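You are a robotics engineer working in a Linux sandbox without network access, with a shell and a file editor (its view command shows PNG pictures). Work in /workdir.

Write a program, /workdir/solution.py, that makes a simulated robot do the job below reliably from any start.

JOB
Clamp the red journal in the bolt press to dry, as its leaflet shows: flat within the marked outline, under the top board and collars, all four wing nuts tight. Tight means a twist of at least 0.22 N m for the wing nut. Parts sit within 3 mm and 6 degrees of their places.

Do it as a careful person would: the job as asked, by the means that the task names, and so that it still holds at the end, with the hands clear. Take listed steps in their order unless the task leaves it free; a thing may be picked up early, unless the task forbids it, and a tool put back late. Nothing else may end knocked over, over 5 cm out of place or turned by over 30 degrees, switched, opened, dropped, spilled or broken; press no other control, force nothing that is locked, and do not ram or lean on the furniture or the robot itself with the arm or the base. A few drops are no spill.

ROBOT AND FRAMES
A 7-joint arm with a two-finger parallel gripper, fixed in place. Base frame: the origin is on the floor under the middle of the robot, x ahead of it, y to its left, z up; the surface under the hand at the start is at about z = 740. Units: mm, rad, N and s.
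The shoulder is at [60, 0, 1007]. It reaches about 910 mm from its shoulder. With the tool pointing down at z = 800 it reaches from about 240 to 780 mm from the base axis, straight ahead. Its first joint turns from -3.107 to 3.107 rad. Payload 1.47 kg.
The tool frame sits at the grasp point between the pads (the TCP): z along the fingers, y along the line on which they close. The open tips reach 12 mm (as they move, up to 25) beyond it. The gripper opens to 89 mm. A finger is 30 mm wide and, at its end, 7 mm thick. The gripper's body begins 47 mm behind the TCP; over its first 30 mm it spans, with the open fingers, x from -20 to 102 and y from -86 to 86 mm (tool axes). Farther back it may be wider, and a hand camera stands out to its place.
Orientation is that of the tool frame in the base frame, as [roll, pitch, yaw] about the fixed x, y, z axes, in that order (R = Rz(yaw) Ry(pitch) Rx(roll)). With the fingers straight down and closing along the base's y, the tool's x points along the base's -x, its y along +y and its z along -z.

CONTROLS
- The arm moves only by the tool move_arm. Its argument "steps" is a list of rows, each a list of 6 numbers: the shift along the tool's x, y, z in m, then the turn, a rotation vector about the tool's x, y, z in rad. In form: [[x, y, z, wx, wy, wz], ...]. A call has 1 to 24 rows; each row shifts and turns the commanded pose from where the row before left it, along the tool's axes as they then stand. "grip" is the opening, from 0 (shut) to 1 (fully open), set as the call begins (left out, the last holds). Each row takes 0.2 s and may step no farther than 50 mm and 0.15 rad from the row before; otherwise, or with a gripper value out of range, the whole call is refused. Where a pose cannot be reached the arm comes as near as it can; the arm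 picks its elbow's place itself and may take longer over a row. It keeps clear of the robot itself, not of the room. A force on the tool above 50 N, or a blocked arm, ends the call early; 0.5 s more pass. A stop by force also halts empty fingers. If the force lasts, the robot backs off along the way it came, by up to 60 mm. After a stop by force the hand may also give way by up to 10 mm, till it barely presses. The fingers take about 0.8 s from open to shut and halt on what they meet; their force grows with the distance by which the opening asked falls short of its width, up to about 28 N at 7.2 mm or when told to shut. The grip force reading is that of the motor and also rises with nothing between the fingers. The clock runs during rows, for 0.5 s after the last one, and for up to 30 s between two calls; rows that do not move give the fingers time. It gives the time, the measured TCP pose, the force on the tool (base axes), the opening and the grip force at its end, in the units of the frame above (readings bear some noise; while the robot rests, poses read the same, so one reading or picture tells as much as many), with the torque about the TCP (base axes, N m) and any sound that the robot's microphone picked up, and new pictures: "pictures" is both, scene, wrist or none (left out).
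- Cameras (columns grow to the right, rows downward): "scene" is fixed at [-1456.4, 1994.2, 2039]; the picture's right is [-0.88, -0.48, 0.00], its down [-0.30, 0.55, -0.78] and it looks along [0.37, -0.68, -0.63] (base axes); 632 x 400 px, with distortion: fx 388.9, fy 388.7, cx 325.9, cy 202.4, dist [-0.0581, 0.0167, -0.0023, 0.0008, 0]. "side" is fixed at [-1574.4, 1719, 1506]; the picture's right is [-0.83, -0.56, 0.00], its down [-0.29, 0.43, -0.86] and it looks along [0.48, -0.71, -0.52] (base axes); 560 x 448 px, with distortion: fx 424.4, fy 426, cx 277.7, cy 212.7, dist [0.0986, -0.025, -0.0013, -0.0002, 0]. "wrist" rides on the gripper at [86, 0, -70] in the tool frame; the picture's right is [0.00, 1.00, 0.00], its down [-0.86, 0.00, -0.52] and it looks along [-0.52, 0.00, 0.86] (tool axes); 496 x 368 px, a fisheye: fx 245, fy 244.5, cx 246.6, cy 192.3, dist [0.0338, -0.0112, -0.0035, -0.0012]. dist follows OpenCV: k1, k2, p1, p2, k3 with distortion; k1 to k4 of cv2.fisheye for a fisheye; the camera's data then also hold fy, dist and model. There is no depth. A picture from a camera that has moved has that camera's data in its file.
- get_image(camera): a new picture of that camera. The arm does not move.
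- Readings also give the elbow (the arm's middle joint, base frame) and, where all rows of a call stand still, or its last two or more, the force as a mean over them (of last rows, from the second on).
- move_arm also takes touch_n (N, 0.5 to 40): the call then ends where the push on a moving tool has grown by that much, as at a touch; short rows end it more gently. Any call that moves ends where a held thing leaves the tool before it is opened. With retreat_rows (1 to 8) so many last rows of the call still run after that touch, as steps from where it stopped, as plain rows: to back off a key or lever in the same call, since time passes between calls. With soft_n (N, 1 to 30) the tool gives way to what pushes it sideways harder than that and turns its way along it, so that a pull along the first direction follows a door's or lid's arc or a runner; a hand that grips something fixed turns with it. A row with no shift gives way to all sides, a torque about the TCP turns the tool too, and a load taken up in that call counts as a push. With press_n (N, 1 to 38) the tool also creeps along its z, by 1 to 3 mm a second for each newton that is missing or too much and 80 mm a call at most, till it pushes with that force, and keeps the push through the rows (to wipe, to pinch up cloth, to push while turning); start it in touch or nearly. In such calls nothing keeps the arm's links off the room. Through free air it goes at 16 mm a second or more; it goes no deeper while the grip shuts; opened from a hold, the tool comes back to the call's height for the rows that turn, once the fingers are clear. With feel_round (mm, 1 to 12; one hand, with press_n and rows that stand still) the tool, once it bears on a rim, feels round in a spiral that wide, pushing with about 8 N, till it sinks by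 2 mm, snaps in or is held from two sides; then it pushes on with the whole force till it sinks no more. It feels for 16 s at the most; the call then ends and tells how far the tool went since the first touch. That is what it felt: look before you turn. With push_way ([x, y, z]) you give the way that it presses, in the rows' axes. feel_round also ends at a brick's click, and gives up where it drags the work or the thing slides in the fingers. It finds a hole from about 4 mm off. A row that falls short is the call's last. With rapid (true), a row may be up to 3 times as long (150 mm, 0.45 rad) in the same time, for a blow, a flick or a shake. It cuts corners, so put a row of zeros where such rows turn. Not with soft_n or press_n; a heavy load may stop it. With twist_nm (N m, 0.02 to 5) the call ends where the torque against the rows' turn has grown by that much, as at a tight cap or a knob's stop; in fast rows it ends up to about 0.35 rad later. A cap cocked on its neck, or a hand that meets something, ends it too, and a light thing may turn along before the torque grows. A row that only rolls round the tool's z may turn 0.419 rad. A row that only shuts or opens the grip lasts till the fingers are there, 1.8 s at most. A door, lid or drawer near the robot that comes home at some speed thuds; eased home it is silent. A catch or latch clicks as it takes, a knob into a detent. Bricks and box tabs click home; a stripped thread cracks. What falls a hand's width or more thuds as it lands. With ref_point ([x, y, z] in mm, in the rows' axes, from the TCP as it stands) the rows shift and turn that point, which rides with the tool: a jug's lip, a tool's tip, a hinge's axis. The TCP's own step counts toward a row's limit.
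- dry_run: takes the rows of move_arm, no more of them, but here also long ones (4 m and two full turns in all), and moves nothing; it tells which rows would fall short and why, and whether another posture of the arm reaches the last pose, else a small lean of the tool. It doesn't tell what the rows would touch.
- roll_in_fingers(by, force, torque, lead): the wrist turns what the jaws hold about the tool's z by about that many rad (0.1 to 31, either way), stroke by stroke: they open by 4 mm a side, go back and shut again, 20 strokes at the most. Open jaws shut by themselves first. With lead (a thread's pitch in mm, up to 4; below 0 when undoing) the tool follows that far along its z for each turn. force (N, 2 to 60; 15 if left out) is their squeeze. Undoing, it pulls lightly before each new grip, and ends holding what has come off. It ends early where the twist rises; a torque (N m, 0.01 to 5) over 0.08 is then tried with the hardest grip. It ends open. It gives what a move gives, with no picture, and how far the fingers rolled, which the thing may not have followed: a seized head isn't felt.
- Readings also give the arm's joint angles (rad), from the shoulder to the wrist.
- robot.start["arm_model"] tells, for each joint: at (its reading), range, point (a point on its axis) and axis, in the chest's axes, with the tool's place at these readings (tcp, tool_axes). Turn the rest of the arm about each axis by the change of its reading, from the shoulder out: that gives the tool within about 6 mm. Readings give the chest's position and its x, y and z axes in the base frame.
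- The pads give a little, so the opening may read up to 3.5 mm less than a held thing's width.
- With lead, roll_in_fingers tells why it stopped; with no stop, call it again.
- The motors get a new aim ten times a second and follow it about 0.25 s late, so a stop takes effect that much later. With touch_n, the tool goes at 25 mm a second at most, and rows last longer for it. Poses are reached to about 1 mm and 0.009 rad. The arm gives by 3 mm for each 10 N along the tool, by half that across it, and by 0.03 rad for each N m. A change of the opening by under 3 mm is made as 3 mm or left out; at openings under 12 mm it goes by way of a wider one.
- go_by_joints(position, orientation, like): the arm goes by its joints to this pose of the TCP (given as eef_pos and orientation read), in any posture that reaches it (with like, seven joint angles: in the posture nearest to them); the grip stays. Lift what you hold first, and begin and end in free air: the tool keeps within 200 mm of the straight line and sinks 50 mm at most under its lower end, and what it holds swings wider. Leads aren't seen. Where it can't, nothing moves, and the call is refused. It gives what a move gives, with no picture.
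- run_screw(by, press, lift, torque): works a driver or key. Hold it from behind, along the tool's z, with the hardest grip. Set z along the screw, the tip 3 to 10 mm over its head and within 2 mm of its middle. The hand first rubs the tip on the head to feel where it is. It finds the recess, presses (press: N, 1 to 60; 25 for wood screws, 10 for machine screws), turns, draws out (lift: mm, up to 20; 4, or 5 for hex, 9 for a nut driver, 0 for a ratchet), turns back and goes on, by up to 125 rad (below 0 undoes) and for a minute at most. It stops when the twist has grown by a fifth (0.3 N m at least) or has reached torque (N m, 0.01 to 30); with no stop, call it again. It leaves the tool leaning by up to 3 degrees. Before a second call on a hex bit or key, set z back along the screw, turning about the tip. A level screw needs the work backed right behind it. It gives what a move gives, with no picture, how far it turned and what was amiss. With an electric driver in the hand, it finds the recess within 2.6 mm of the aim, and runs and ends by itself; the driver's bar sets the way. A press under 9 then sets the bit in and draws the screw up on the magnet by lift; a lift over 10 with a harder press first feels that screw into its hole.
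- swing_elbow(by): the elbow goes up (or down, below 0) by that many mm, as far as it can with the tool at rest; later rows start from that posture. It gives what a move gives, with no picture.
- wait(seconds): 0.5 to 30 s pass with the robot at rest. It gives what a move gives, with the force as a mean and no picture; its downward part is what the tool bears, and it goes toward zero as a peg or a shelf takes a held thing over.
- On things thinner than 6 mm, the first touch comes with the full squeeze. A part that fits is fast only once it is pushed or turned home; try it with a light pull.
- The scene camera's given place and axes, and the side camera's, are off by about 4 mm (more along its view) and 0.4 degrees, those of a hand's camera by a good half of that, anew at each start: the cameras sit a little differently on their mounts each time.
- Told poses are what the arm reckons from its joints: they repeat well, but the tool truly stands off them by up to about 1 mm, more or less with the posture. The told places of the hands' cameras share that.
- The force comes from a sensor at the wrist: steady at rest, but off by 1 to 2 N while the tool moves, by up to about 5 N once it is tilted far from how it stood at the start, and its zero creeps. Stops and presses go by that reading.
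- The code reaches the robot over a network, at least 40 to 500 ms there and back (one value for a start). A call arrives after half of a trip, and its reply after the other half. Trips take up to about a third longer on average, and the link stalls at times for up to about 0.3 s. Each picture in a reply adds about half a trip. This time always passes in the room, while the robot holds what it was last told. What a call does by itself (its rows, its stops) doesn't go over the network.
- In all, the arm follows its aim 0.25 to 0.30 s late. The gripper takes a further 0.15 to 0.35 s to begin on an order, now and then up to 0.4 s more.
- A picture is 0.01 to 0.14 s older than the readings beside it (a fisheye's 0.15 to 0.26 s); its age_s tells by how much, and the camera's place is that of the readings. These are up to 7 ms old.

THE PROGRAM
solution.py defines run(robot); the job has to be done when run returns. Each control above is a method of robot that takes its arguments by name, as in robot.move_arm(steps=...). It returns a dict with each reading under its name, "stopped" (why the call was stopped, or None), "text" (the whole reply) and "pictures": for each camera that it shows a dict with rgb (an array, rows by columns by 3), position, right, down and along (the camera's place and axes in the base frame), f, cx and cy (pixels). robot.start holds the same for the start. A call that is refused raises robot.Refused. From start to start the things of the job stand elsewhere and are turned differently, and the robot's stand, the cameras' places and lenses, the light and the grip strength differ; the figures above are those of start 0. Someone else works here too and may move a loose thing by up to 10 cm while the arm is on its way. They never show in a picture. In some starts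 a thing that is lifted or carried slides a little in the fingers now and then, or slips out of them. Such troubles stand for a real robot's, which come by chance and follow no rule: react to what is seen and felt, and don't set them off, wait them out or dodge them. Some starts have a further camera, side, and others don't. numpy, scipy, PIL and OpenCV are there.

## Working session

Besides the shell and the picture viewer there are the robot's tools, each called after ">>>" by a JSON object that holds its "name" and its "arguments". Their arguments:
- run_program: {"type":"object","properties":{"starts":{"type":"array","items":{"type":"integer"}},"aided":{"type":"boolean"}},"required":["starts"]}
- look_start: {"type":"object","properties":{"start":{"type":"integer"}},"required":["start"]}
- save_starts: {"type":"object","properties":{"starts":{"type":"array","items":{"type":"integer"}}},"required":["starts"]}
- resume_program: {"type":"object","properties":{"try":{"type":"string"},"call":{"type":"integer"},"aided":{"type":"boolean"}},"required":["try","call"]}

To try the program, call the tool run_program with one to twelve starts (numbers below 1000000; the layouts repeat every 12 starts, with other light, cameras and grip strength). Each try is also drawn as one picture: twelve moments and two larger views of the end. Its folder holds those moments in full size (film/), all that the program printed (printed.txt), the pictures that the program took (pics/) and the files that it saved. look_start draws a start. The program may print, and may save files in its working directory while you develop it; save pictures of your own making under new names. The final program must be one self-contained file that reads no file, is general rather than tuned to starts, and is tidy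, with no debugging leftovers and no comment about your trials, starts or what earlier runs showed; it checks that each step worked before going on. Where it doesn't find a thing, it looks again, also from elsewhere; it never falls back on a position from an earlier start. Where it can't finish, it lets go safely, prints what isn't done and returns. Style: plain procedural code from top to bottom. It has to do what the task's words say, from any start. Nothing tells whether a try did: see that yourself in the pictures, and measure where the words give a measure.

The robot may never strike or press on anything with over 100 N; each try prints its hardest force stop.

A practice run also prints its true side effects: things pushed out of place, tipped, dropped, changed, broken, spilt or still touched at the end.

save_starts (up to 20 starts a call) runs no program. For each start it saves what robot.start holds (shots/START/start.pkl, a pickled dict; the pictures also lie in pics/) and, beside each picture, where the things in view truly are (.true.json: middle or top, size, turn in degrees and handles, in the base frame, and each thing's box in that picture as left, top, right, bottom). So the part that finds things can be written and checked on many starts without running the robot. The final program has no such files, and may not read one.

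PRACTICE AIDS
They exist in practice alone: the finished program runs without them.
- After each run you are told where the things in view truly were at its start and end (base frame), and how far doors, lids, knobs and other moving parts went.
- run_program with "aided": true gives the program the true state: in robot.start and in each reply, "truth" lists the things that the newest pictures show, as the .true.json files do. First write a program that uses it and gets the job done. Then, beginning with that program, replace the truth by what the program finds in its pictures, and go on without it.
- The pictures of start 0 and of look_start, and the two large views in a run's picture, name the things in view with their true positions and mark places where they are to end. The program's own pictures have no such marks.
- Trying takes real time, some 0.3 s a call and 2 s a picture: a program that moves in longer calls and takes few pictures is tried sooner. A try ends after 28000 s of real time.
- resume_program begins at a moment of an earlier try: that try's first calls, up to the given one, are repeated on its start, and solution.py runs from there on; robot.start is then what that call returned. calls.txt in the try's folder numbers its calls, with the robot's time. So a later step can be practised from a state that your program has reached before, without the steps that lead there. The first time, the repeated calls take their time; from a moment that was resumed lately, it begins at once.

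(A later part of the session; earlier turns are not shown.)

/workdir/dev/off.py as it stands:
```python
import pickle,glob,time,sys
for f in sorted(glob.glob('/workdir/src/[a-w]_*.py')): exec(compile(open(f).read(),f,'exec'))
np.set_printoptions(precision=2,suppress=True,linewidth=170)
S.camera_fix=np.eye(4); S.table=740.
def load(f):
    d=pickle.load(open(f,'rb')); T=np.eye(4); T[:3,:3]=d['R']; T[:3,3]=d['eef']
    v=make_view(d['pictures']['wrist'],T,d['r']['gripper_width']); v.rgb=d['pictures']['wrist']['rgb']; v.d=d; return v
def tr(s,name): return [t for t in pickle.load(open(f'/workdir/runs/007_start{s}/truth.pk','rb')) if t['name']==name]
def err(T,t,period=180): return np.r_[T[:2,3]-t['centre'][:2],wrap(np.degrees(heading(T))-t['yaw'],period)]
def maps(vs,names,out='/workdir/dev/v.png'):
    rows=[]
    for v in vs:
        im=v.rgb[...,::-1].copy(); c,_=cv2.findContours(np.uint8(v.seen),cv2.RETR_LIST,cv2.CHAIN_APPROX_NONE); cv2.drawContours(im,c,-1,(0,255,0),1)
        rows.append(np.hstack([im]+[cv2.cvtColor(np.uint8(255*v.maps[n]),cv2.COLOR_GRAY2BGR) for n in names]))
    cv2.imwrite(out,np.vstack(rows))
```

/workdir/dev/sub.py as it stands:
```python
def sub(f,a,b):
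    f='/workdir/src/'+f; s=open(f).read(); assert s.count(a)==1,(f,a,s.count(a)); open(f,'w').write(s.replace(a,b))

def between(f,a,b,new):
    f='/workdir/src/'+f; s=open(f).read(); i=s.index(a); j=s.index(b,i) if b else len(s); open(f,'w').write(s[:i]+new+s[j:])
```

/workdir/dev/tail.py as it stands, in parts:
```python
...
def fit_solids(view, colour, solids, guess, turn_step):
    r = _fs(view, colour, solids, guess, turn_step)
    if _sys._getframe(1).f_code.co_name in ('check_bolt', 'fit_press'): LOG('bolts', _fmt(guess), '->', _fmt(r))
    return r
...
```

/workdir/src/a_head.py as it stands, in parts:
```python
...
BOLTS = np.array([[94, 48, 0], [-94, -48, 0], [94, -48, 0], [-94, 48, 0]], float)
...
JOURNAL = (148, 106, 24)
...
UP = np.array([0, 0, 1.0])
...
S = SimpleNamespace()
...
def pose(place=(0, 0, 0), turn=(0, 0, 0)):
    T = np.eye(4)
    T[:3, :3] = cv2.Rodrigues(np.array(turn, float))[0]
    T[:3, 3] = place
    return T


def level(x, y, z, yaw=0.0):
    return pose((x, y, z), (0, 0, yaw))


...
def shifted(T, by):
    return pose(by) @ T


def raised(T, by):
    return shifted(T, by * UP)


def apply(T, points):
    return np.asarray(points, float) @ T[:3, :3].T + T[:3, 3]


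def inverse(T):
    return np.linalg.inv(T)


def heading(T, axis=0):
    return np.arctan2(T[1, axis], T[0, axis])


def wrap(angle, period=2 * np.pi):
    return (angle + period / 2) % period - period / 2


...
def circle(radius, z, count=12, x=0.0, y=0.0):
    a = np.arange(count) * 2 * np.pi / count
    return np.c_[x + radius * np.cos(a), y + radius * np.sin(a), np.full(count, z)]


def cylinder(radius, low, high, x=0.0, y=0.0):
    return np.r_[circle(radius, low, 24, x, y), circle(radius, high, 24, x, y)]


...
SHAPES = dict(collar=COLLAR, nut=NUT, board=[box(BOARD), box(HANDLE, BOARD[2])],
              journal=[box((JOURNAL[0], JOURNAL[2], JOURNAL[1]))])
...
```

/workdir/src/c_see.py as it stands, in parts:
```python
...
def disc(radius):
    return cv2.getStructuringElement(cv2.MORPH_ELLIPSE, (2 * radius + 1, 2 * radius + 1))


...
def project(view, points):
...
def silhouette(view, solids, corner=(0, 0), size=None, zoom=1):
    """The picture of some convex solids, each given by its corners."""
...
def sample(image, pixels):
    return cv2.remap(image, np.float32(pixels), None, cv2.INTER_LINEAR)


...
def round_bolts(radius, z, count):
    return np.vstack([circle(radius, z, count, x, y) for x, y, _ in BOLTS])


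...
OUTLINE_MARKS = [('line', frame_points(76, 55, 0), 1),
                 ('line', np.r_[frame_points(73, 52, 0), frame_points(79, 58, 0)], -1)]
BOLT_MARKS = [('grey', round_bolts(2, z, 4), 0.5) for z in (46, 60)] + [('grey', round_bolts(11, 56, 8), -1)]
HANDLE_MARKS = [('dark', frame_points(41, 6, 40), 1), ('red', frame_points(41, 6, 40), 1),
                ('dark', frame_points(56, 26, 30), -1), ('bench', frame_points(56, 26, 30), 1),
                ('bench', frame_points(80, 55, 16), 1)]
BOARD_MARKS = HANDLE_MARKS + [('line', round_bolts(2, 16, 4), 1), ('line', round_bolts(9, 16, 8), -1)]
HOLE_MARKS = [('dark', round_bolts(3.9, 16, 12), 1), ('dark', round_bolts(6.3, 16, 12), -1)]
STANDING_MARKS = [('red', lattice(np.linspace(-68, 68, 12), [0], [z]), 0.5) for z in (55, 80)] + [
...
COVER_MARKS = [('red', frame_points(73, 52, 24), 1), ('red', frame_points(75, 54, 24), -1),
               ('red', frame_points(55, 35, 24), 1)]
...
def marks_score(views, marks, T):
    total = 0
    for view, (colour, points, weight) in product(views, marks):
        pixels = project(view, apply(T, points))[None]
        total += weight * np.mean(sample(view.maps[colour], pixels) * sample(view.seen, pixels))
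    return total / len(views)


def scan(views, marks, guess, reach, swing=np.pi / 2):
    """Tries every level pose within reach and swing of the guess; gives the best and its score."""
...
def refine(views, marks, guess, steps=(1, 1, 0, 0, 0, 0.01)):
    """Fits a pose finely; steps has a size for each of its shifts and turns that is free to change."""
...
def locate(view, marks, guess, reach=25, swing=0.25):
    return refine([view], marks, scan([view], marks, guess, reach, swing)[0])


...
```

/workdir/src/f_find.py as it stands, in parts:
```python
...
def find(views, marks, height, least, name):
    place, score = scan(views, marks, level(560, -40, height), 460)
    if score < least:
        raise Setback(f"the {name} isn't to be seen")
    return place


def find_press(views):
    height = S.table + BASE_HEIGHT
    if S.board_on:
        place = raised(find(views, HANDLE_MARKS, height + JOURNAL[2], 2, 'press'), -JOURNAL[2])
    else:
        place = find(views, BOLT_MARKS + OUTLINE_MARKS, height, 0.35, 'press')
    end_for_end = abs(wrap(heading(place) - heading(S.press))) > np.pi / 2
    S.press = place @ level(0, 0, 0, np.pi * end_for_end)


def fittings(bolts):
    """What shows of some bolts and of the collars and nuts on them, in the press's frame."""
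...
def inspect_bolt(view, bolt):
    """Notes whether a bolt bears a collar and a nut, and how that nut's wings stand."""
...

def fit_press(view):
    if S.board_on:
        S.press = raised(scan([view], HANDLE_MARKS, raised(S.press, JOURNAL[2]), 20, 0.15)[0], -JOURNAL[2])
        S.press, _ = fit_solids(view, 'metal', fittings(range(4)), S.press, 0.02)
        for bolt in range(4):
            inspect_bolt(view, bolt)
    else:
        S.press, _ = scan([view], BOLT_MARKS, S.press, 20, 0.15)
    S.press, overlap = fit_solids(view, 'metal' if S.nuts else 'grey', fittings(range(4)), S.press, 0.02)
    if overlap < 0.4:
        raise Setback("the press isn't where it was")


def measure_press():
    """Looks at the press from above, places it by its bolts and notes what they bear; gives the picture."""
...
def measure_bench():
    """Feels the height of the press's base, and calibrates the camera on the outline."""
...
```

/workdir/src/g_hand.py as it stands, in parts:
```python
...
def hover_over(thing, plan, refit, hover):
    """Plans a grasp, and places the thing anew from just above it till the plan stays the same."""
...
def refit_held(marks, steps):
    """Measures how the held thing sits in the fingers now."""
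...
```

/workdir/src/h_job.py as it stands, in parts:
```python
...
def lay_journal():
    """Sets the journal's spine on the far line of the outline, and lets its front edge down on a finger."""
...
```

View /tmp/a.png

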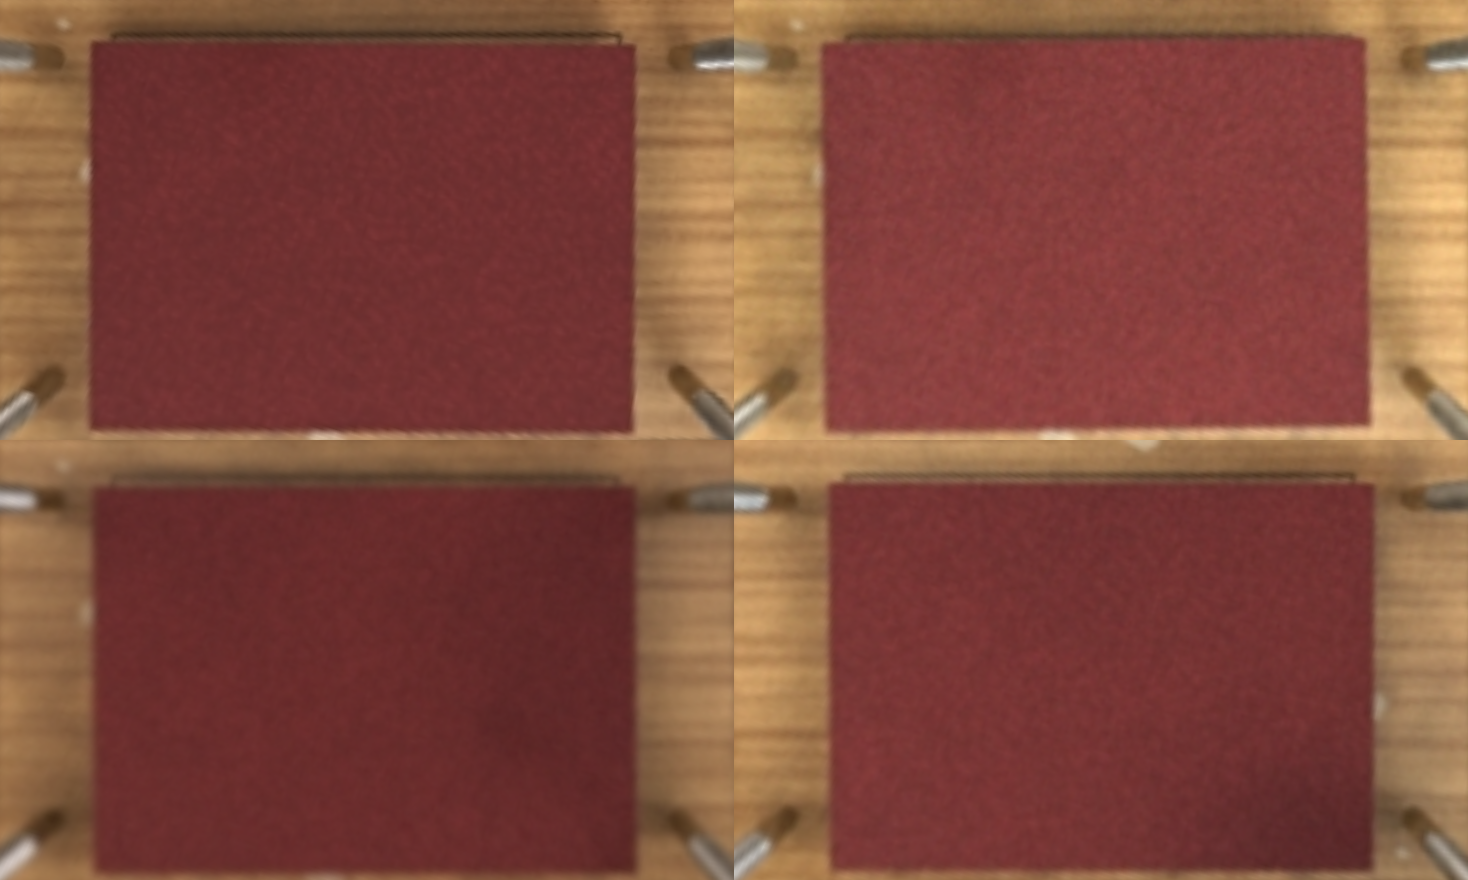

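```bash
cd /workdir; cat > dev/t29.py <<'E'
exec(open('/workdir/dev/off.py').read())
R=[]
for d in sorted(glob.glob('/workdir/runs/01[678]_start*')):
    last=None
    for f in sorted(glob.glob(d+'/v*measure_press.pkl')):
        P=pickle.load(open(f,'rb'))
        if P['board_on']: break
        T={t['name']:t for t in P['truth']}
        if 'red journal' in T and T['red journal']['centre'][2]<790: last=f,T
    if not last: continue
    f,T=last; v=load(f); P=v.d
    S.camera_fix,S.press,S.table,S.board_on,S.collars,S.nuts=P['fix'],P['press'],P['table'],False,set(),{}
    fit_press(v); j,sc=locate(v,COVER_MARKS,S.press,50,0.6)
    o=np.arange(-4,4.01,.1); E={}
    g=np.float32(v.rgb[...,1])
    for nm,img in (('red',v.maps['red']),('g',g)):
        e=[]
        for ax,h,w in((0,74,45),(1,53,65)):
            for s in(1,-1):
                pts=np.zeros((len(o),30,3)); pts[...,ax]=(s*(h+o))[:,None]; pts[...,1-ax]=np.linspace(-w,w,30); pts[...,2]=24
                pr=sample(img,project(v,apply(j,pts))).mean(1); gr=np.abs(np.gradient(cv2.GaussianBlur(pr[None],(0,0),4)[0])); e.append(o[gr.argmax()])
        E[nm]=np.array(e)
    sh=lambda e:j[:2,:2]@[(e[0]-e[1])/2,(e[2]-e[3])/2]
    base=err(j,T['red journal'])[:2]-err(S.press,T['bolt press'])[:2]
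    # outline's visible side
    ol=[]
    for s in(1,-1):
        pts=np.zeros((len(o),30,3)); pts[...,1]=(s*(55+o))[:,None]; pts[...,0]=np.linspace(-65,65,30); pr=sample(g,project(v,apply(S.press,pts))).mean(1); ol.append(o[pr.argmin()])
    print(d[-11:],'yaw',round(np.degrees(heading(j))),'red',E['red'],'g',E['g'],'err',base,'g err',base+sh(E['g']),'outline',np.array(ol)); R.append(np.r_[base,base+sh(E['red']),base+sh(E['g'])])
print(np.mean(R,0),np.std(R,0))
E
python3 dev/t29.py
```

```text
/016_start0 yaw 12 red [0.1 0.  0.4 0.6] g [-0.6 -0.5  0.6 -0.3] err [-0.75  0.24] g err [-0.89  0.67] outline [-3.4 -4. ]
/016_start1 yaw -89 red [0.  0.  0.  0.1] g [-1.  -0.6 -0.9 -0.4] err [-0.17 -1.17] g err [-0.43 -0.97] outline [-4.  -0.9]
016_start10 yaw 54 red [0.1 0.1 0.1 0.3] g [-0.5 -0.5 -0.3  2.1] err [ 0.33 -1.31] g err [ 1.3  -2.02] outline [-4. -4.]
016_start11 yaw -90 red [0.1 0.2 0.2 0.2] g [-0.6 -0.6  1.3 -0.3] err [ 0.6  -1.14] g err [ 1.4  -1.14] outline [-4.  4.]
/016_start2 yaw 16 red [0.  0.1 0.2 0.2] g [-0.5 -0.6 -0.5  3.1] err [ 1.   -1.64] g err [ 1.55 -3.36] outline [ 1. -4.]
/016_start3 yaw 8 red [0.1 0.1 0.3 0.3] g [-0.5 -0.4  0.5 -0.3] err [-0.24  0.16] g err [-0.35  0.55] outline [-3.9 -4. ]
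/016_start4 yaw 5 red [-0.2  0.   0.2  0.4] g [-0.7 -0.6 -0.2 -0.6] err [-0.25  0.42] g err [-0.31  0.62] outline [-3.6 -1.9]
/016_start5 yaw -80 red [0.2 0.3 0.4 0.4] g [-0.5 -0.3  2.2 -0.5] err [ 0.32 -0.1 ] g err [1.63 0.24] outline [-4.  -0.7]
/016_start6 yaw 88 red [-0.2  0.   0.5  0.2] g [-0.9 -0.8 -0.5  1.4] err [ 0.72 -0.32] g err [ 1.67 -0.4 ] outline [-1.9 -4. ]
/016_start7 yaw 19 red [0.  0.  0.3 0.2] g [-0.7 -0.6  0.3 -0.5] err [-0.05 -0.23] g err [-0.23  0.13] outline [-4. -4.]
/016_start8 yaw 55 red [0.1 0.2 0.1 0.1] g [-0.5 -0.5 -0.3  1.6] err [ 0.31 -0.4 ] g err [ 1.08 -0.94] outline [-2.9 -4. ]
/016_start9 yaw 12 red [ 0.  -0.1  0.1  0.3] g [-0.6 -0.6 -1.2 -0.2] err [-0.02  0.11] g err [ 0.08 -0.38] outline [-4.  -3.1]
/017_start0 yaw 12 red [-0.1 -0.1  0.3  0.4] g [-0.7 -0.6  0.9 -0.4] err [-0.89 -0.3 ] g err [-1.08  0.33] outline [-3.6 -3.8]
/017_start1 yaw -89 red [0.2 0.1 0.2 0.2] g [-0.6 -0.6  1.2 -0.3] err [ 0.58 -1.39] g err [ 1.33 -1.37] outline [-3.9  1.6]
/017_start2 yaw 17 red [0.  0.1 0.1 0.2] g [-0.5 -0.7 -0.5  2.8] err [ 1.   -1.44] g err [ 1.56 -2.99] outline [-3.1 -4. ]
/017_start5 yaw -80 red [ 0.2  0.1 -0.1  0. ] g [-0.5 -0.5 -0.6 -0.4] err [ 0.96 -0.39] g err [ 0.86 -0.41] outline [-2.4 -4. ]
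/017_start7 yaw 19 red [-0.1 -0.2  0.3  0.2] g [-0.6 -0.7 -0.4  1.6] err [ 0.08 -1.97] g err [ 0.46 -2.9 ] outline [-2.7 -4. ]
/017_start9 yaw 11 red [0.  0.2 0.3 0.3] g [-0.6 -0.3 -0.4  2.1] err [-0.05 -0.77] g err [ 0.04 -2.03] outline [-4. -4.]
018_start10 yaw 54 red [0.  0.1 0.3 0.3] g [-0.6 -0.7 -0.2  1.5] err [ 0.76 -1.09] g err [ 1.47 -1.56] outline [-4. -4.]
018_start11 yaw -89 red [0.1 0.1 0.2 0.3] g [-0.6 -0.7  0.9 -0.1] err [ 0.77 -1.01] g err [ 1.27 -1.05] outline [-3.9 -2.5]
/018_start3 yaw 8 red [-0.1  0.   0.2  0.1] g [-0.6 -0.6 -0.3  2.4] err [-0.39 -0.61] g err [-0.2  -1.95] outline [-2.1 -4. ]
/018_start4 yaw 3 red [-0.1 -0.1  0.3  0.3] g [-0.6 -0.7 -0.2  1.1] err [-0.6  -0.57] g err [-0.52 -1.22] outline [-4.  -3.7]
/018_start6 yaw 88 red [ 0.  -0.2  0.2 -0.1] g [-0.8 -1.  -0.5  2.7] err [ 0.34 -0.43] g err [ 1.94 -0.38] outline [-0.9 -4. ]
/018_start8 yaw 56 red [0.  0.1 0.  0.1] g [-0.7 -0.5 -0.5  2.1] err [ 0.58 -0.87] g err [ 1.6  -1.69] outline [-4.  -3.9]
[ 0.2  -0.68  0.18 -0.7   0.63 -1.01] [0.54 0.62 0.53 0.61 0.93 1.14]
```

```bash
cd /workdir; cat > dev/t30.py <<'E'
exec(open('/workdir/dev/off.py').read())
R=[]
for d in sorted(glob.glob('/workdir/runs/01[78]_start*')):
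    P=pickle.load(open(sorted(glob.glob(d+'/v*hover_over.pkl'))[0],'rb'))
    S.camera_fix,S.press,S.table,S.board_on,S.collars,S.nuts=P['fix'],P['press'],P['table'],False,set(),{}
    o=[];o2=[]
    for f in sorted(glob.glob(d+'/v*measure_bench.pkl'))[-4:]:
        v=load(f); a=refine([v],OUTLINE_MARKS,S.press)[0]
        b,ov=fit_solids(v,'grey',fittings(range(4)),S.press,0.02); o.append((b-a)[:2,3])
        v.seen=v.seen*(1-silhouette(v,[apply(S.press,cylinder(9,0,36,x,y)) for x,y,_ in BOLTS]))
        b,ov=fit_solids(v,'grey',fittings(range(4)),S.press,0.02); o2.append((b-a)[:2,3])
    print(d[-11:],np.ravel(o).round(1),np.mean(o,0),'|',np.ravel(o2).round(1),np.mean(o2,0)); R.append(np.r_[np.mean(o,0),np.std(o,0),np.mean(o2,0),np.std(o2,0)])
print(np.mean(R,0))
E
python3 dev/t30.py
```

```text
/017_start0 [-0.4  0.5  0.8  0.4  0.5  0.3 -0.2  0.4] [0.2  0.39] | [-0.5  0.3  1.4  0.3  0.6  0.5 -0.2  0.4] [0.34 0.38]
/017_start1 [ 0.1  0.7  0.2  0.2 -0.1  0.2 -0.2  0.3] [0.   0.38] | [ 0.1  1.   0.4  0.2  1.   1.5 -0.3  0.4] [0.31 0.78]
/017_start2 [ 0.1  0.5 -0.1  0.6  0.5  0.7 -0.1  0.6] [0.1  0.59] | [-0.1  0.2  0.3  0.   0.7  0.8 -0.1  0.4] [0.2  0.36]
/017_start5 [ 0.3  0.5  0.   0.4 -0.3  0.3  0.2  0.3] [0.06 0.38] | [ 0.1  0.4 -0.2 -0.1  0.3  0.8  0.1  0.5] [0.08 0.4 ]
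/017_start7 [ 0.1  0.8  0.1  0.3  0.6  0.7 -0.1  0.6] [0.17 0.59] | [-0.1  0.2  0.7 -0.5  1.1  1.  -0.6  0.9] [0.24 0.41]
/017_start9 [-0.3  0.2  0.3  0.1  0.4  0.4 -0.   0.5] [0.1  0.31] | [-0.3 -0.2  1.  -0.5  0.4  0.6 -0.4  0.7] [0.18 0.14]
018_start10 [ 0.3  0.7  0.2  0.1 -0.2  0.  -0.   0.4] [0.06 0.29] | [ 0.3  0.6  0.4  0.2  0.3  0.3 -0.2 -0.1] [0.2  0.26]
018_start11 [ 0.7  0.6  0.   0.3  0.   0.2 -0.   0.2] [0.18 0.33] | [ 0.8  0.6  0.2  0.2  0.9  0.9 -0.1  0.1] [0.43 0.43]
/018_start3 [ 0.3  0.8  0.1  0.2  0.3  0.8 -0.   0.8] [0.16 0.67] | [ 0.3  0.6  0.6 -0.2  0.5  0.8 -0.2  0.9] [0.3  0.51]
/018_start4 [-0.1  0.7  0.4  0.2  0.6  0.5 -0.3  0.4] [0.15 0.43] | [-0.2  0.5  0.8 -0.1  0.5  0.4 -0.9  0.7] [0.04 0.38]
/018_start6 [-0.   0.7  0.3 -0.1 -0.  -0.2 -0.5  0.4] [-0.07  0.24] | [-0.2  0.4  1.7 -1.   0.1 -0.2 -1.1  1.1] [0.14 0.06]
/018_start8 [ 0.3  0.4 -0.1  0.   0.   0.6  0.6  0.2] [0.2  0.32] | [ 0.4  0.1 -0.2 -0.   0.2  1.2  0.6 -0.2] [0.26 0.26]
[0.11 0.41 0.26 0.18 0.23 0.37 0.49 0.41]
```

```bash
cd /workdir; grep -B8 -m1 "shifted too far" runs/017_start0/log.txt | cut -c1-220; echo; grep -B6 -m1 "SETBACK the press isn't" runs/018_start8/log.txt | cut -c1-260; echo;  grep -B6 -m1 "SETBACK the press isn't" runs/017_start2/log.txt | cut -c1-260; echo; grep -B5 -m1 "SETBACK the bolt isn't" runs/017_start7/log.txt | cut -c1-420; echo; grep -B5 -m1 "SETBACK the collar isn't" runs/018_start6/log.txt | cut -c1-260
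```

```text
  #91 157.9 settle_at<pick_up<put_board_on n2  [546.6, -313.2, 785.8] y-151.4 F[0.1, 0.0, 0.3] Tz0.0 w43.9/0  
  #92 159.8 shut<pick_up<put_board_on n1 (grip=0.00) [546.7, -313.2, 785.9] y-151.2 F[-0.6, 0.2, 0.1] Tz0.01 w22.0/28  
  #93 161.3 move_to<pick_up<put_board_on n4  [546.4, -313.4, 830.5] y-151.1 F[-0.1, 0.2, -3.6] Tz0.01 w22.0/28  
  #94 163.1 move_to<travel<put_board_on n4  [546.2, -313.2, 956.6] y-151.1 F[0.1, 0.1, -3.6] Tz0.01 w22.0/27  
  #95 166.8 go_by_joints<swing_to<<genexpr> n0  [548.6, -85.2, 955.9] y11.9 F[0.1, -0.1, -3.5] Tz0.01 w22.0/28 q[-0.31  0.1   0.14  1.96 -0.02  1.09 -0.37] 
  #96 168.1 move_to<travel<put_board_on n2  [548.2, -85.9, 914.3] y12.3 F[0.3, 0.3, -3.5] Tz0.01 w22.0/28  
  #97 169.0 look<look<refit_held n1  [548.2, -86.1, 914.3] y12.3 F[0.2, 0.2, -3.4] Tz0.01 w22.0/28  
truth press [549.0, -85.0, 790.0] 12 t0 | journal [550.0, -85.0, 786.0] -168 t0 | board [545.0, -87.0, 890.0] 12 t0
work SETBACK the board has shifted too far in the fingers

  #133 250.1 go_by_joints<swing_to<<genexpr> n0  [487.8, -26.6, 935.6] y122.1 F[0.0, 0.1, 0.0] Tz0.01 w0.0/23 q[-0.07 -0.08 -0.01  2.21  0.04  1.03 -2.23] 
  #134 251.1 move_to<travel<look_from n1  [486.7, -27.4, 934.5] y122.0 F[0.0, 0.3, -0.2] Tz0.02 w0.0/23  
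  #135 252.1 look<look<look_from n1  [486.6, -27.4, 933.5] y122.0 F[0.0, 0.2, -0.2] Tz0.01 w0.0/23  
truth press [464.0, 5.0, 790.0] 56 t0 | journal [464.0, 7.0, 786.0] 56 t0 | board [464.0, 4.0, 820.0] -125 t0
bolts <465.0 6.0 773.8 y43.8 z1.00> -> (<485.3 141.3 773.8 y42.8 z1.00>, 0.00)
bolts <485.3 141.3 773.8 y42.8 z1.00> -> (<486.8 141.3 773.8 y42.8 z1.00>, 0.00)
work SETBACK the press isn't where it was

  #109 203.9 go_by_joints<swing_to<<genexpr> n0  [524.9, -241.1, 935.4] y84.4 F[0.1, -0.1, -0.1] Tz0.01 w0.0/21 q[-0.47  0.22 -0.03  1.86  0.06  1.08 -2.  ] 
  #110 204.9 move_to<travel<look_from n1  [525.2, -240.3, 933.3] y84.4 F[-0.2, -0.2, -0.2] Tz0.0 w0.0/21  
  #111 206.0 look<look<look_from n1  [525.1, -240.5, 933.3] y84.3 F[0.0, -0.2, 0.0] Tz0.01 w0.0/21  
truth press [531.0, -202.0, 790.0] 16 t0 | journal [529.0, -200.0, 786.0] -163 t0 | board [531.0, -202.0, 820.0] -164 t0
bolts <531.0 -199.0 773.5 y7.8 z1.00> -> (<531.0 -200.8 773.5 y8.7 z1.00>, 0.00)
bolts <531.0 -200.8 773.5 y8.7 z1.00> -> (<531.3 -204.1 773.5 y8.4 z1.00>, 0.00)
work SETBACK the press isn't where it was

  #164 348.9 go_by_joints<swing_to<<genexpr> n0  [709.4, -107.1, 937.6] y105.1 F[-0.6, -0.4, 0.5] Tz0.0 w22.1/28 q[-0.17  0.71  0.02  1.12 -0.01  1.31 -1.99] 
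  #165 350.3 move_to<travel<mount n1  [708.2, -106.9, 905.2] y105.1 F[-0.4, -0.5, -0.2] Tz0.0 w22.1/28  
  #166 351.6 look<look<check_bolt n1  [708.4, -106.9, 906.3] y105.1 F[-0.5, -0.5, 0.4] Tz0.0 w22.1/28  
truth press [623.0, -171.0, 790.0] -161 t0 | journal [624.0, -169.0, 786.0] -161 t0 | board [623.0, -170.0, 820.0] -161 t0 | collar [709.0, -109.0, 885.0] 37 t0
bolts <629.5 -177.1 773.1 y14.0 z1.00> -> (<617.9 -164.4 773.1 y14.0 z1.00>, 0.87)
check_bolt SETBACK the bolt isn't as it was

  #232 375.1 go_by_joints<swing_to<<genexpr> n0  [480.1, 420.2, 933.3] y44.9 F[0.1, 0.1, -0.1] Tz-0.01 w39.5/0 q[ 0.78  0.45  0.01  1.54 -0.    1.15  0.  ] 
  #233 376.5 move_to<travel<hover_over n4  [479.6, 420.7, 822.1] y44.9 F[0.3, 0.3, 0.1] Tz-0.01 w39.5/0  
  #234 377.4 look<look<hover_over n1  [479.2, 420.5, 821.7] y44.9 F[0.1, 0.0, -0.1] Tz0.0 w39.5/0  
truth collar [485.0, 346.0, 746.0] -85 t0
fit_part (collar) -> (<444.9 395.2 739.1 y112.5 z1.00>, 0.00) cpu0.0
put_collar_on SETBACK the collar isn't where it was
```

```bash
cd /workdir; cat > /tmp/e.py <<'E'
exec(open('/workdir/dev/sub.py').read())
sub('c_see.py','''HOLE_MARKS =''','''CLOSED_MARKS = [(colour, points + JOURNAL[2] * UP, weight) for colour, points, weight in HANDLE_MARKS] + [
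    ('metal', round_bolts(2, z, 4), 1) for z in (48, 61)]
HOLE_MARKS =''')
sub('f_find.py',"place = raised(find(views, HANDLE_MARKS, height + JOURNAL[2], 2, 'press'), -JOURNAL[2])","place = find(views, CLOSED_MARKS, height, 2.5, 'press')")
between('f_find.py','def fit_press(view):','    S.press, overlap =','''def fit_press(view):
    S.press, _ = scan([view], CLOSED_MARKS if S.board_on else BOLT_MARKS, S.press, 20, 0.2)
    if S.board_on:
        for bolt in range(4):
            inspect_bolt(view, bolt)
''')
E
python3 /tmp/e.py; cat > dev/t31.py <<'E'
exec(open('/workdir/dev/off.py').read())
import copy
rng=np.random.default_rng(0)
for d in sorted(glob.glob('/workdir/runs/01[78]_start*')):
    fs=sorted(glob.glob(d+'/v*.pkl')); E=[];E0=[];bad=[];SV=[]
    for k,f in enumerate(fs):
        if 'measure_press' not in f: continue
        v=load(f); P=v.d
        T={t['name']:t for t in P['truth']}
        if not P['board_on'] or 'bolt press' not in T: continue
        S.camera_fix,S.press,S.table,S.board_on,S.collars,S.nuts=P['fix'],P['press'],P['table'],True,P['collars'],P['nuts']
        t=T['bolt press']
        if 'survey' in fs[k-1] and len(SV)<3:
            p,sc=scan([load(x) for x in fs[k-6:k]],CLOSED_MARKS,level(560,-40,S.table+34),460); SV.append(np.r_[err(p,t),sc].round(1).tolist())
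        yaw=np.radians(t['yaw']); yaw+=np.pi*(abs(wrap(yaw-heading(S.press)))>1.57)
        S.press=level(*(t['centre'][:2]+rng.uniform(-10,10,2)),S.press[2,3],yaw+rng.uniform(-.1,.1))
        E0.append(err(scan([v],CLOSED_MARKS,S.press,20,.2)[0],t))
        try: fit_press(v)
        except Setback: bad.append(f[-24:-18])
        E.append(err(S.press,t))
        on=lambda n,z:{b for b in range(4) for o in P['truth'] if o['name']==n and o['centre'][2]>z and np.hypot(*(apply(S.press,BOLTS[b])[:2]-o['centre'][:2]))<6}
        if not (on('wing nut',830)<=set(S.nuts) and len(S.nuts)<=max(len(on('wing nut',830)),len(P['nuts'])) and on('black collar',815)<=S.collars): bad.append((f[-24:-18],S.collars,set(S.nuts)))
    print(d[-11:],len(E),'scan',np.abs(E0).max(0),'fit',np.abs(E).max(0),bad,SV)
E
time python3 dev/t31.py; python3 - <<'E'
exec(open('/workdir/dev/off.py').read())
v=load('/workdir/runs/017_start0/v0097_refit_held.pkl'); P=v.d; S.camera_fix=P['fix']
T=np.eye(4); T[:3,:3]=P['R']; T[:3,3]=P['eef']; g=T@P['held'].grip
im=cv2.resize(v.rgb[...,::-1],None,fx=2,fy=2)
for p in project(v,apply(g,HOLE_MARKS[0][1])): cv2.circle(im,tuple(np.int32(p*2+.5)),1,(0,255,0),-1)
cv2.imwrite('/tmp/a.png',im)
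E
```

```text
/017_start0 8 scan [4.67 2.74 2.28] fit [2.3  0.88 0.44] [] [[-1.0, 1.0, -0.5, 4.6], [-1.0, 1.0, 1.1, 4.4]]
/017_start1 9 scan [4.81 4.24 2.17] fit [2.28 2.06 0.56] [] [[1.0, 0.0, 0.6, 4.4], [1.0, -1.0, -1.0, 4.3]]
/017_start2 17 scan [2.11 3.4  2.49] fit [1.25 1.64 0.83] [('/v0242', {0, 2, 3}, set()), ('/v0331', {0, 2, 3}, {0})] [[-1.0, 2.0, 0.4, 4.7], [-1.0, 2.0, 0.4, 4.7], [2.0, 3.0, 3.7, 4.2]]
/017_start5 38 scan [3.6  5.96 3.07] fit [2.08 2.16 1.74] [('/v0353', {0, 1, 2}, set()), ('/v0598', {0, 1, 2}, {0, 1}), ('/v0720', {0, 1, 2}, {0, 1}), ('/v0857', {0, 1, 2}, {0, 1, 2})] [[0.0, 0.0, -0.2, 4.5], [0.0, 0.0, -0.2, 4.6], [-2.0, 0.0, -0.2, 4.7]]
/017_start7 8 scan [3.21 3.22 1.6 ] fit [1.58 1.67 0.57] [('/v0392', {0, 2, 3}, {0})] [[1.0, 1.0, 0.7, 4.7], [1.0, 1.0, 0.7, 4.6], [1.0, 1.0, 0.7, 4.6]]
/017_start9 6 scan [3.88 4.64 1.8 ] fit [1.2  0.82 0.43] [('/v0413', {0, 1, 2}, {0, 1})] [[1.0, 1.0, 0.5, 4.5]]
018_start10 12 scan [1.89 3.86 1.43] fit [1.72 1.47 0.71] [('/v0537', {0, 1, 3}, {0, 1})] [[-1.0, 0.0, 0.1, 4.6], [-3.0, 2.0, 1.3, 4.6], [0.0, 2.0, -0.0, 4.3]]
018_start11 28 scan [4.55 4.17 1.91] fit [1.65 1.88 0.66] [('/v0246', {0, 1, 3}, set()), ('/v0508', {0, 1, 3}, {0}), ('/v0741', {0, 1, 2}, {0, 1, 2}), ('/v0768', {0, 1, 2}, {0, 1, 2}), ('/v0849', {0, 1, 2}, {0, 1, 2})] [[2.0, 0.0, 0.0, 4.6], [2.0, 0.0, 0.0, 4.6], [2.0, 2.0, 0.0, 4.4]]
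/018_start3 6 scan [3.34 3.46 1.25] fit [0.69 2.21 1.06] [] [[3.0, -1.0, 1.2, 4.6]]
/018_start4 8 scan [2.67 4.26 2.03] fit [1.66 2.45 0.39] [('/v0243', {0, 1, 2}, set()), ('/v0328', {0, 1, 3}, {0})] [[1.0, -1.0, 0.3, 4.6], [1.0, 1.0, 0.3, 4.5]]
/018_start6 7 scan [5.44 3.28 3.06] fit [1.9  2.89 1.31] [('/v0256', {0, 1}, set())] [[3.0, 3.0, 0.4, 4.6], [-1.0, 1.0, 0.4, 4.7]]
/018_start8 7 scan [4.52 5.11 1.22] fit [2.35 0.8  0.62] [('/v0365', {0, 2}, {0})] [[2.0, 1.0, -0.3, 4.5], [4.0, -1.0, -0.3, 4.6]]
real	2m10.701s
user	2m6.834s
sys	0m3.006s
```

View /tmp/a.png

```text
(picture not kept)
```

```bash
cd /workdir; cat > /tmp/e.py <<'E'
exec(open('/workdir/dev/sub.py').read())
sub('f_find.py','''    if S.board_on:
        for bolt in range(4):
            inspect_bolt(view, bolt)
''','''    if S.board_on:
        S.press, _ = fit_solids(view, 'metal', fittings(range(4)), S.press, 0.02)
        for bolt in range(4):
            inspect_bolt(view, bolt)
''')
E
python3 /tmp/e.py; sed -i 's/if .survey. in fs\[k-1\] and len(SV)<3/if False/' dev/t31.py; python3 dev/t31.py > /tmp/t31.txt & cat > dev/t32.py <<'E'
exec(open('/workdir/dev/off.py').read())
for f in sorted(glob.glob('/workdir/runs/01[678]_start*/v*refit_held.pkl')):
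    v=load(f); P=v.d; S.camera_fix=P['fix']
    T=np.eye(4); T[:3,:3]=P['R']; T[:3,3]=P['eef']; g=T@P['held'].grip
    t=[t for t in P['truth'] if t['name']=='top board'][0]
    fits=[refine([v],HOLE_MARKS,g@pose((0,0,s)),(1,1,2,0,0,.01)) for s in (0,-6,-12)]
    b,sc=max(fits,key=lambda f:f[1])
    print(f[-33:-15],[round(float(s),2) for _,s in fits],(inverse(g)@b)[:3,3],err(b,t),round(b[2,3]+22-t['centre'][2],1),round(P['r']['gripper_width'],1))
E
python3 dev/t32.py; wait; cat /tmp/t31.txt
```

```text
s/016_start0/v0100 [0.4, 0.4, 0.4] [ 0.24 -1.34  0.68] [-1.62 -1.39  1.12] 0.9 22.0
/017_start0 8 scan [4.67 2.74 2.28] fit [2.18 0.9  0.18] [] []
/017_start1 9 scan [4.81 4.24 2.17] fit [1.77 1.98 0.48] [] []
/017_start2 17 scan [2.11 3.4  2.49] fit [1.26 1.64 0.68] [] []
/017_start5 38 scan [3.6  5.96 3.07] fit [0.65 1.94 0.56] [] []
/017_start7 8 scan [3.21 3.22 1.6 ] fit [1.2  1.66 0.51] [] []
/017_start9 6 scan [3.88 4.64 1.8 ] fit [0.98 0.77 0.41] [] []
018_start10 12 scan [1.89 3.86 1.43] fit [2.01 1.3  0.6 ] [] []
018_start11 28 scan [4.55 4.17 1.91] fit [0.94 1.95 0.25] [] []
/018_start3 6 scan [3.34 3.46 1.25] fit [0.67 2.21 1.14] [] []
/018_start4 8 scan [2.67 4.26 2.03] fit [0.69 2.03 0.37] [] []
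/018_start6 7 scan [5.44 3.28 3.06] fit [1.9  2.67 0.8 ] [] []
/018_start8 7 scan [4.52 5.11 1.22] fit [2.35 0.42 0.73] [] []Traceback (most recent call last):
  File "/workdir/dev/t32.py", line 5, in <module>
    t=[t for t in P['truth'] if t['name']=='top board'][0]
      ~~~~~~~~~~~~~~~~~~~~~~~~~~~~~~~~~~~~~~~~~~~~~~~~~^^^
IndexError: list index out of range
```

```bash
cd /workdir; sed -i "s/    t=\[t for t in P\['truth'\] if t\['name'\]=='top board'\]\[0\]/    t=([t for t in P['truth'] if t['name']=='top board']+[dict(centre=[0,0,0],yaw=0)])[0]/" dev/t32.py; python3 dev/t32.py | cut -c1-130; grep -h -A3 "held moved" runs/01[78]*/log.txt | grep -c feel_round;  grep -h "feel_round" runs/01[78]*/log.txt | awk '{print $3}' | sort | uniq -c
```

```text
s/016_start0/v0100 [0.4, 0.4, 0.4] [ 0.24 -1.34  0.68] [-1.62 -1.39  1.12] 0.9 22.0
s/016_start1/v0124 [0.42, 0.42, 0.21] [-0.74 -0.94 -0.51] [599.23 -29.3  -88.86] 889.7 22.1
/016_start10/v0089 [0.41, 0.41, 0.41] [ 0.4   0.26 -0.46] [-0.87 -0.55  0.21] -0.7 22.1
/016_start11/v0084 [0.33, 0.4, 0.4] [-1.51 -0.42  0.7 ] [-0.15 -1.38 -0.18] 0.6 22.0
s/016_start2/v0116 [0.36, 0.36, 0.17] [0.27 0.7  0.89] [ 529.91 -200.03   16.55] 891.4 22.0
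s/016_start3/v0087 [0.38, 0.38, 0.38] [ 0.38 -1.55  0.47] [-0.96 -2.18  0.75] 0.4 22.0
s/016_start4/v0111 [0.41, 0.41, 0.41] [-0.62 -1.43 -1.09] [ 453.71 -125.46    4.44] 890.0 21.9
s/016_start5/v0094 [0.41, 0.41, 0.21] [0.68 1.59 3.25] [-0.95 -0.1  -0.11] 2.3 21.8
s/016_start6/v0119 [0.37, 0.37, 0.37] [-0.64 -0.88 -0.8 ] [572.52  29.37  88.26] 889.0 22.0
s/016_start7/v0096 [0.37, 0.36, 0.37] [-0.08 -0.29 -0.73] [0.97 0.3  0.15] -0.3 22.1
s/016_start8/v0103 [0.38, 0.38, 0.21] [-1.69 -1.23  1.86] [ 1.11 -0.86 -0.1 ] 1.4 22.1
s/016_start9/v0105 [0.4, 0.4, 0.4] [ 0.63 -1.38 -0.06] [ 1.2  -0.22  0.58] 0.2 22.0
s/017_start0/v0097 [0.18, 0.23, 0.18] [ 2.78  1.71 -4.67] [ 0.15 -1.55 -0.03] -4.2 22.0
s/017_start0/v0142 [0.41, 0.41, 0.4] [ 0.24 -0.23  0.2 ] [-1.38  0.02  0.06] 0.2 22.0
s/017_start1/v0122 [0.33, 0.42, 0.2] [-1.87 -1.53  0.3 ] [ 1.19 -0.31 -0.19] -0.6 22.1
s/017_start2/v0085 [0.34, 0.34, 0.14] [ 0.44  1.17 -0.08] [-1.37  1.36  0.41] 0.0 22.0
s/017_start5/v0097 [0.41, 0.41, 0.21] [0.59 1.25 3.19] [ 552.09 -126.21  -79.97] 896.1 21.8
s/017_start7/v0097 [0.38, 0.38, 0.38] [-1.72  0.17  0.14] [0.85 0.63 0.5 ] -0.2 22.1
s/017_start9/v0102 [0.41, 0.41, 0.41] [-0.99  0.92 -0.7 ] [ 0.17 -0.45  0.25] -0.4 22.0
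/018_start10/v0107 [0.45, 0.45, 0.24] [ 0.04 -0.03 -0.79] [ 0.4  -0.05 -0.18] -0.5 22.1
/018_start11/v0095 [0.39, 0.39, 0.39] [-0.93 -0.41  0.18] [ 540.84 -171.75   89.85] 890.3 22.0
s/018_start3/v0113 [0.37, 0.38, 0.18] [1.3  1.35 0.98] [-0.15 -2.01  0.4 ] 0.3 22.0
s/018_start4/v0127 [0.42, 0.42, 0.42] [ 0.96 -0.88  0.21] [ 456.03 -125.62    3.41] 890.0 21.9
s/018_start6/v0121 [0.37, 0.37, 0.26] [ 1.33 -0.84 -0.94] [ 1.04  1.92 -0.39] -0.4 22.0
s/018_start8/v0109 [0.38, 0.38, 0.21] [-1.19 -1.7   1.67] [ 0.82 -1.11  0.13] 2.1 22.1
0
     25 slip_over_bolts<mount<put_collar_on
     36 slip_over_bolts<mount<start_nut
      1 slip_over_bolts<put_board_on
```

```bash
cd /workdir; python3 - <<'E'
exec(open('/workdir/dev/off.py').read())
ims=[]
for f in sorted(glob.glob('/workdir/runs/01[78]_start*/v*lay_journal.pkl')):
    v=load(f); P=v.d; S.camera_fix=P['fix']; S.press=P['press']; S.board_on=False; S.collars=set(); S.nuts={}
    T=np.eye(4); T[:3,:3]=P['R']; T[:3,3]=P['eef']
    v.seen*=1-cv2.dilate(silhouette(v,[apply(T@P['held'].grip,SHAPES['journal'][0])]),disc(4))
    p,ov=fit_solids(v,'grey',fittings(range(4)),S.press,0.0)
    print(f[-33:-15],(p-S.press)[:2,3],round(ov,2),round(marks_score([v],OUTLINE_MARKS,S.press),2),[round(float(fit_solids(v,'grey',fittings(range(4)),shifted(S.press,d),0.0)[1]),2) for d in ((25,0,0),(0,25,0),(-25,0,0))])
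    ims.append(v.rgb[...,::-1]*(0.4+0.6*v.seen[...,None]))
cv2.imwrite('/tmp/a.png',np.vstack([np.hstack(ims[:3]),np.hstack(ims[3:6])]))
E
```

```text
/017_start0/v0049_ [ 0.9  -2.31] 0.78 0.0 [0.78, 0.0, 0.0]
/017_start1/v0056_ [1.13 0.27] 0.81 0.19 [0.79, 0.0, 0.81]
/017_start2/v0051_ [ 0.35 -0.96] 0.82 0.22 [0.4, 0.0, 0.03]
/017_start5/v0049_ [1.94 0.69] 0.73 0.12 [0.72, 0.0, 0.73]
/017_start7/v0051_ [ 0.41 -1.24] 0.8 0.1 [0.43, 0.0, 0.0]
/017_start9/v0049_ [ 1.17 -1.17] 0.76 0.2 [0.32, 0.07, 0.03]
018_start10/v0050_ [ 1.74 -0.09] 0.8 0.3 [0.74, 0.0, 0.0]
018_start11/v0049_ [1.14 0.47] 0.6 0.16 [0.59, 0.0, 0.16]
/018_start3/v0051_ [-0.24 -1.64] 0.8 -0.01 [0.32, 0.12, 0.0]
/018_start4/v0053_ [0.28 1.85] 0.79 0.34 [0.0, 0.81, 0.0]
/018_start6/v0054_ [ 1.3  -1.25] 0.78 -0.0 [0.75, 0.0, 0.78]
/018_start8/v0052_ [-0.86  0.97] 0.69 0.14 [0.0, 0.0, 0.7][ WARN:0@3.503] global loadsave.cpp:1063 imwrite_ Unsupported depth image for selected encoder is fallbacked to CV_8U.
```

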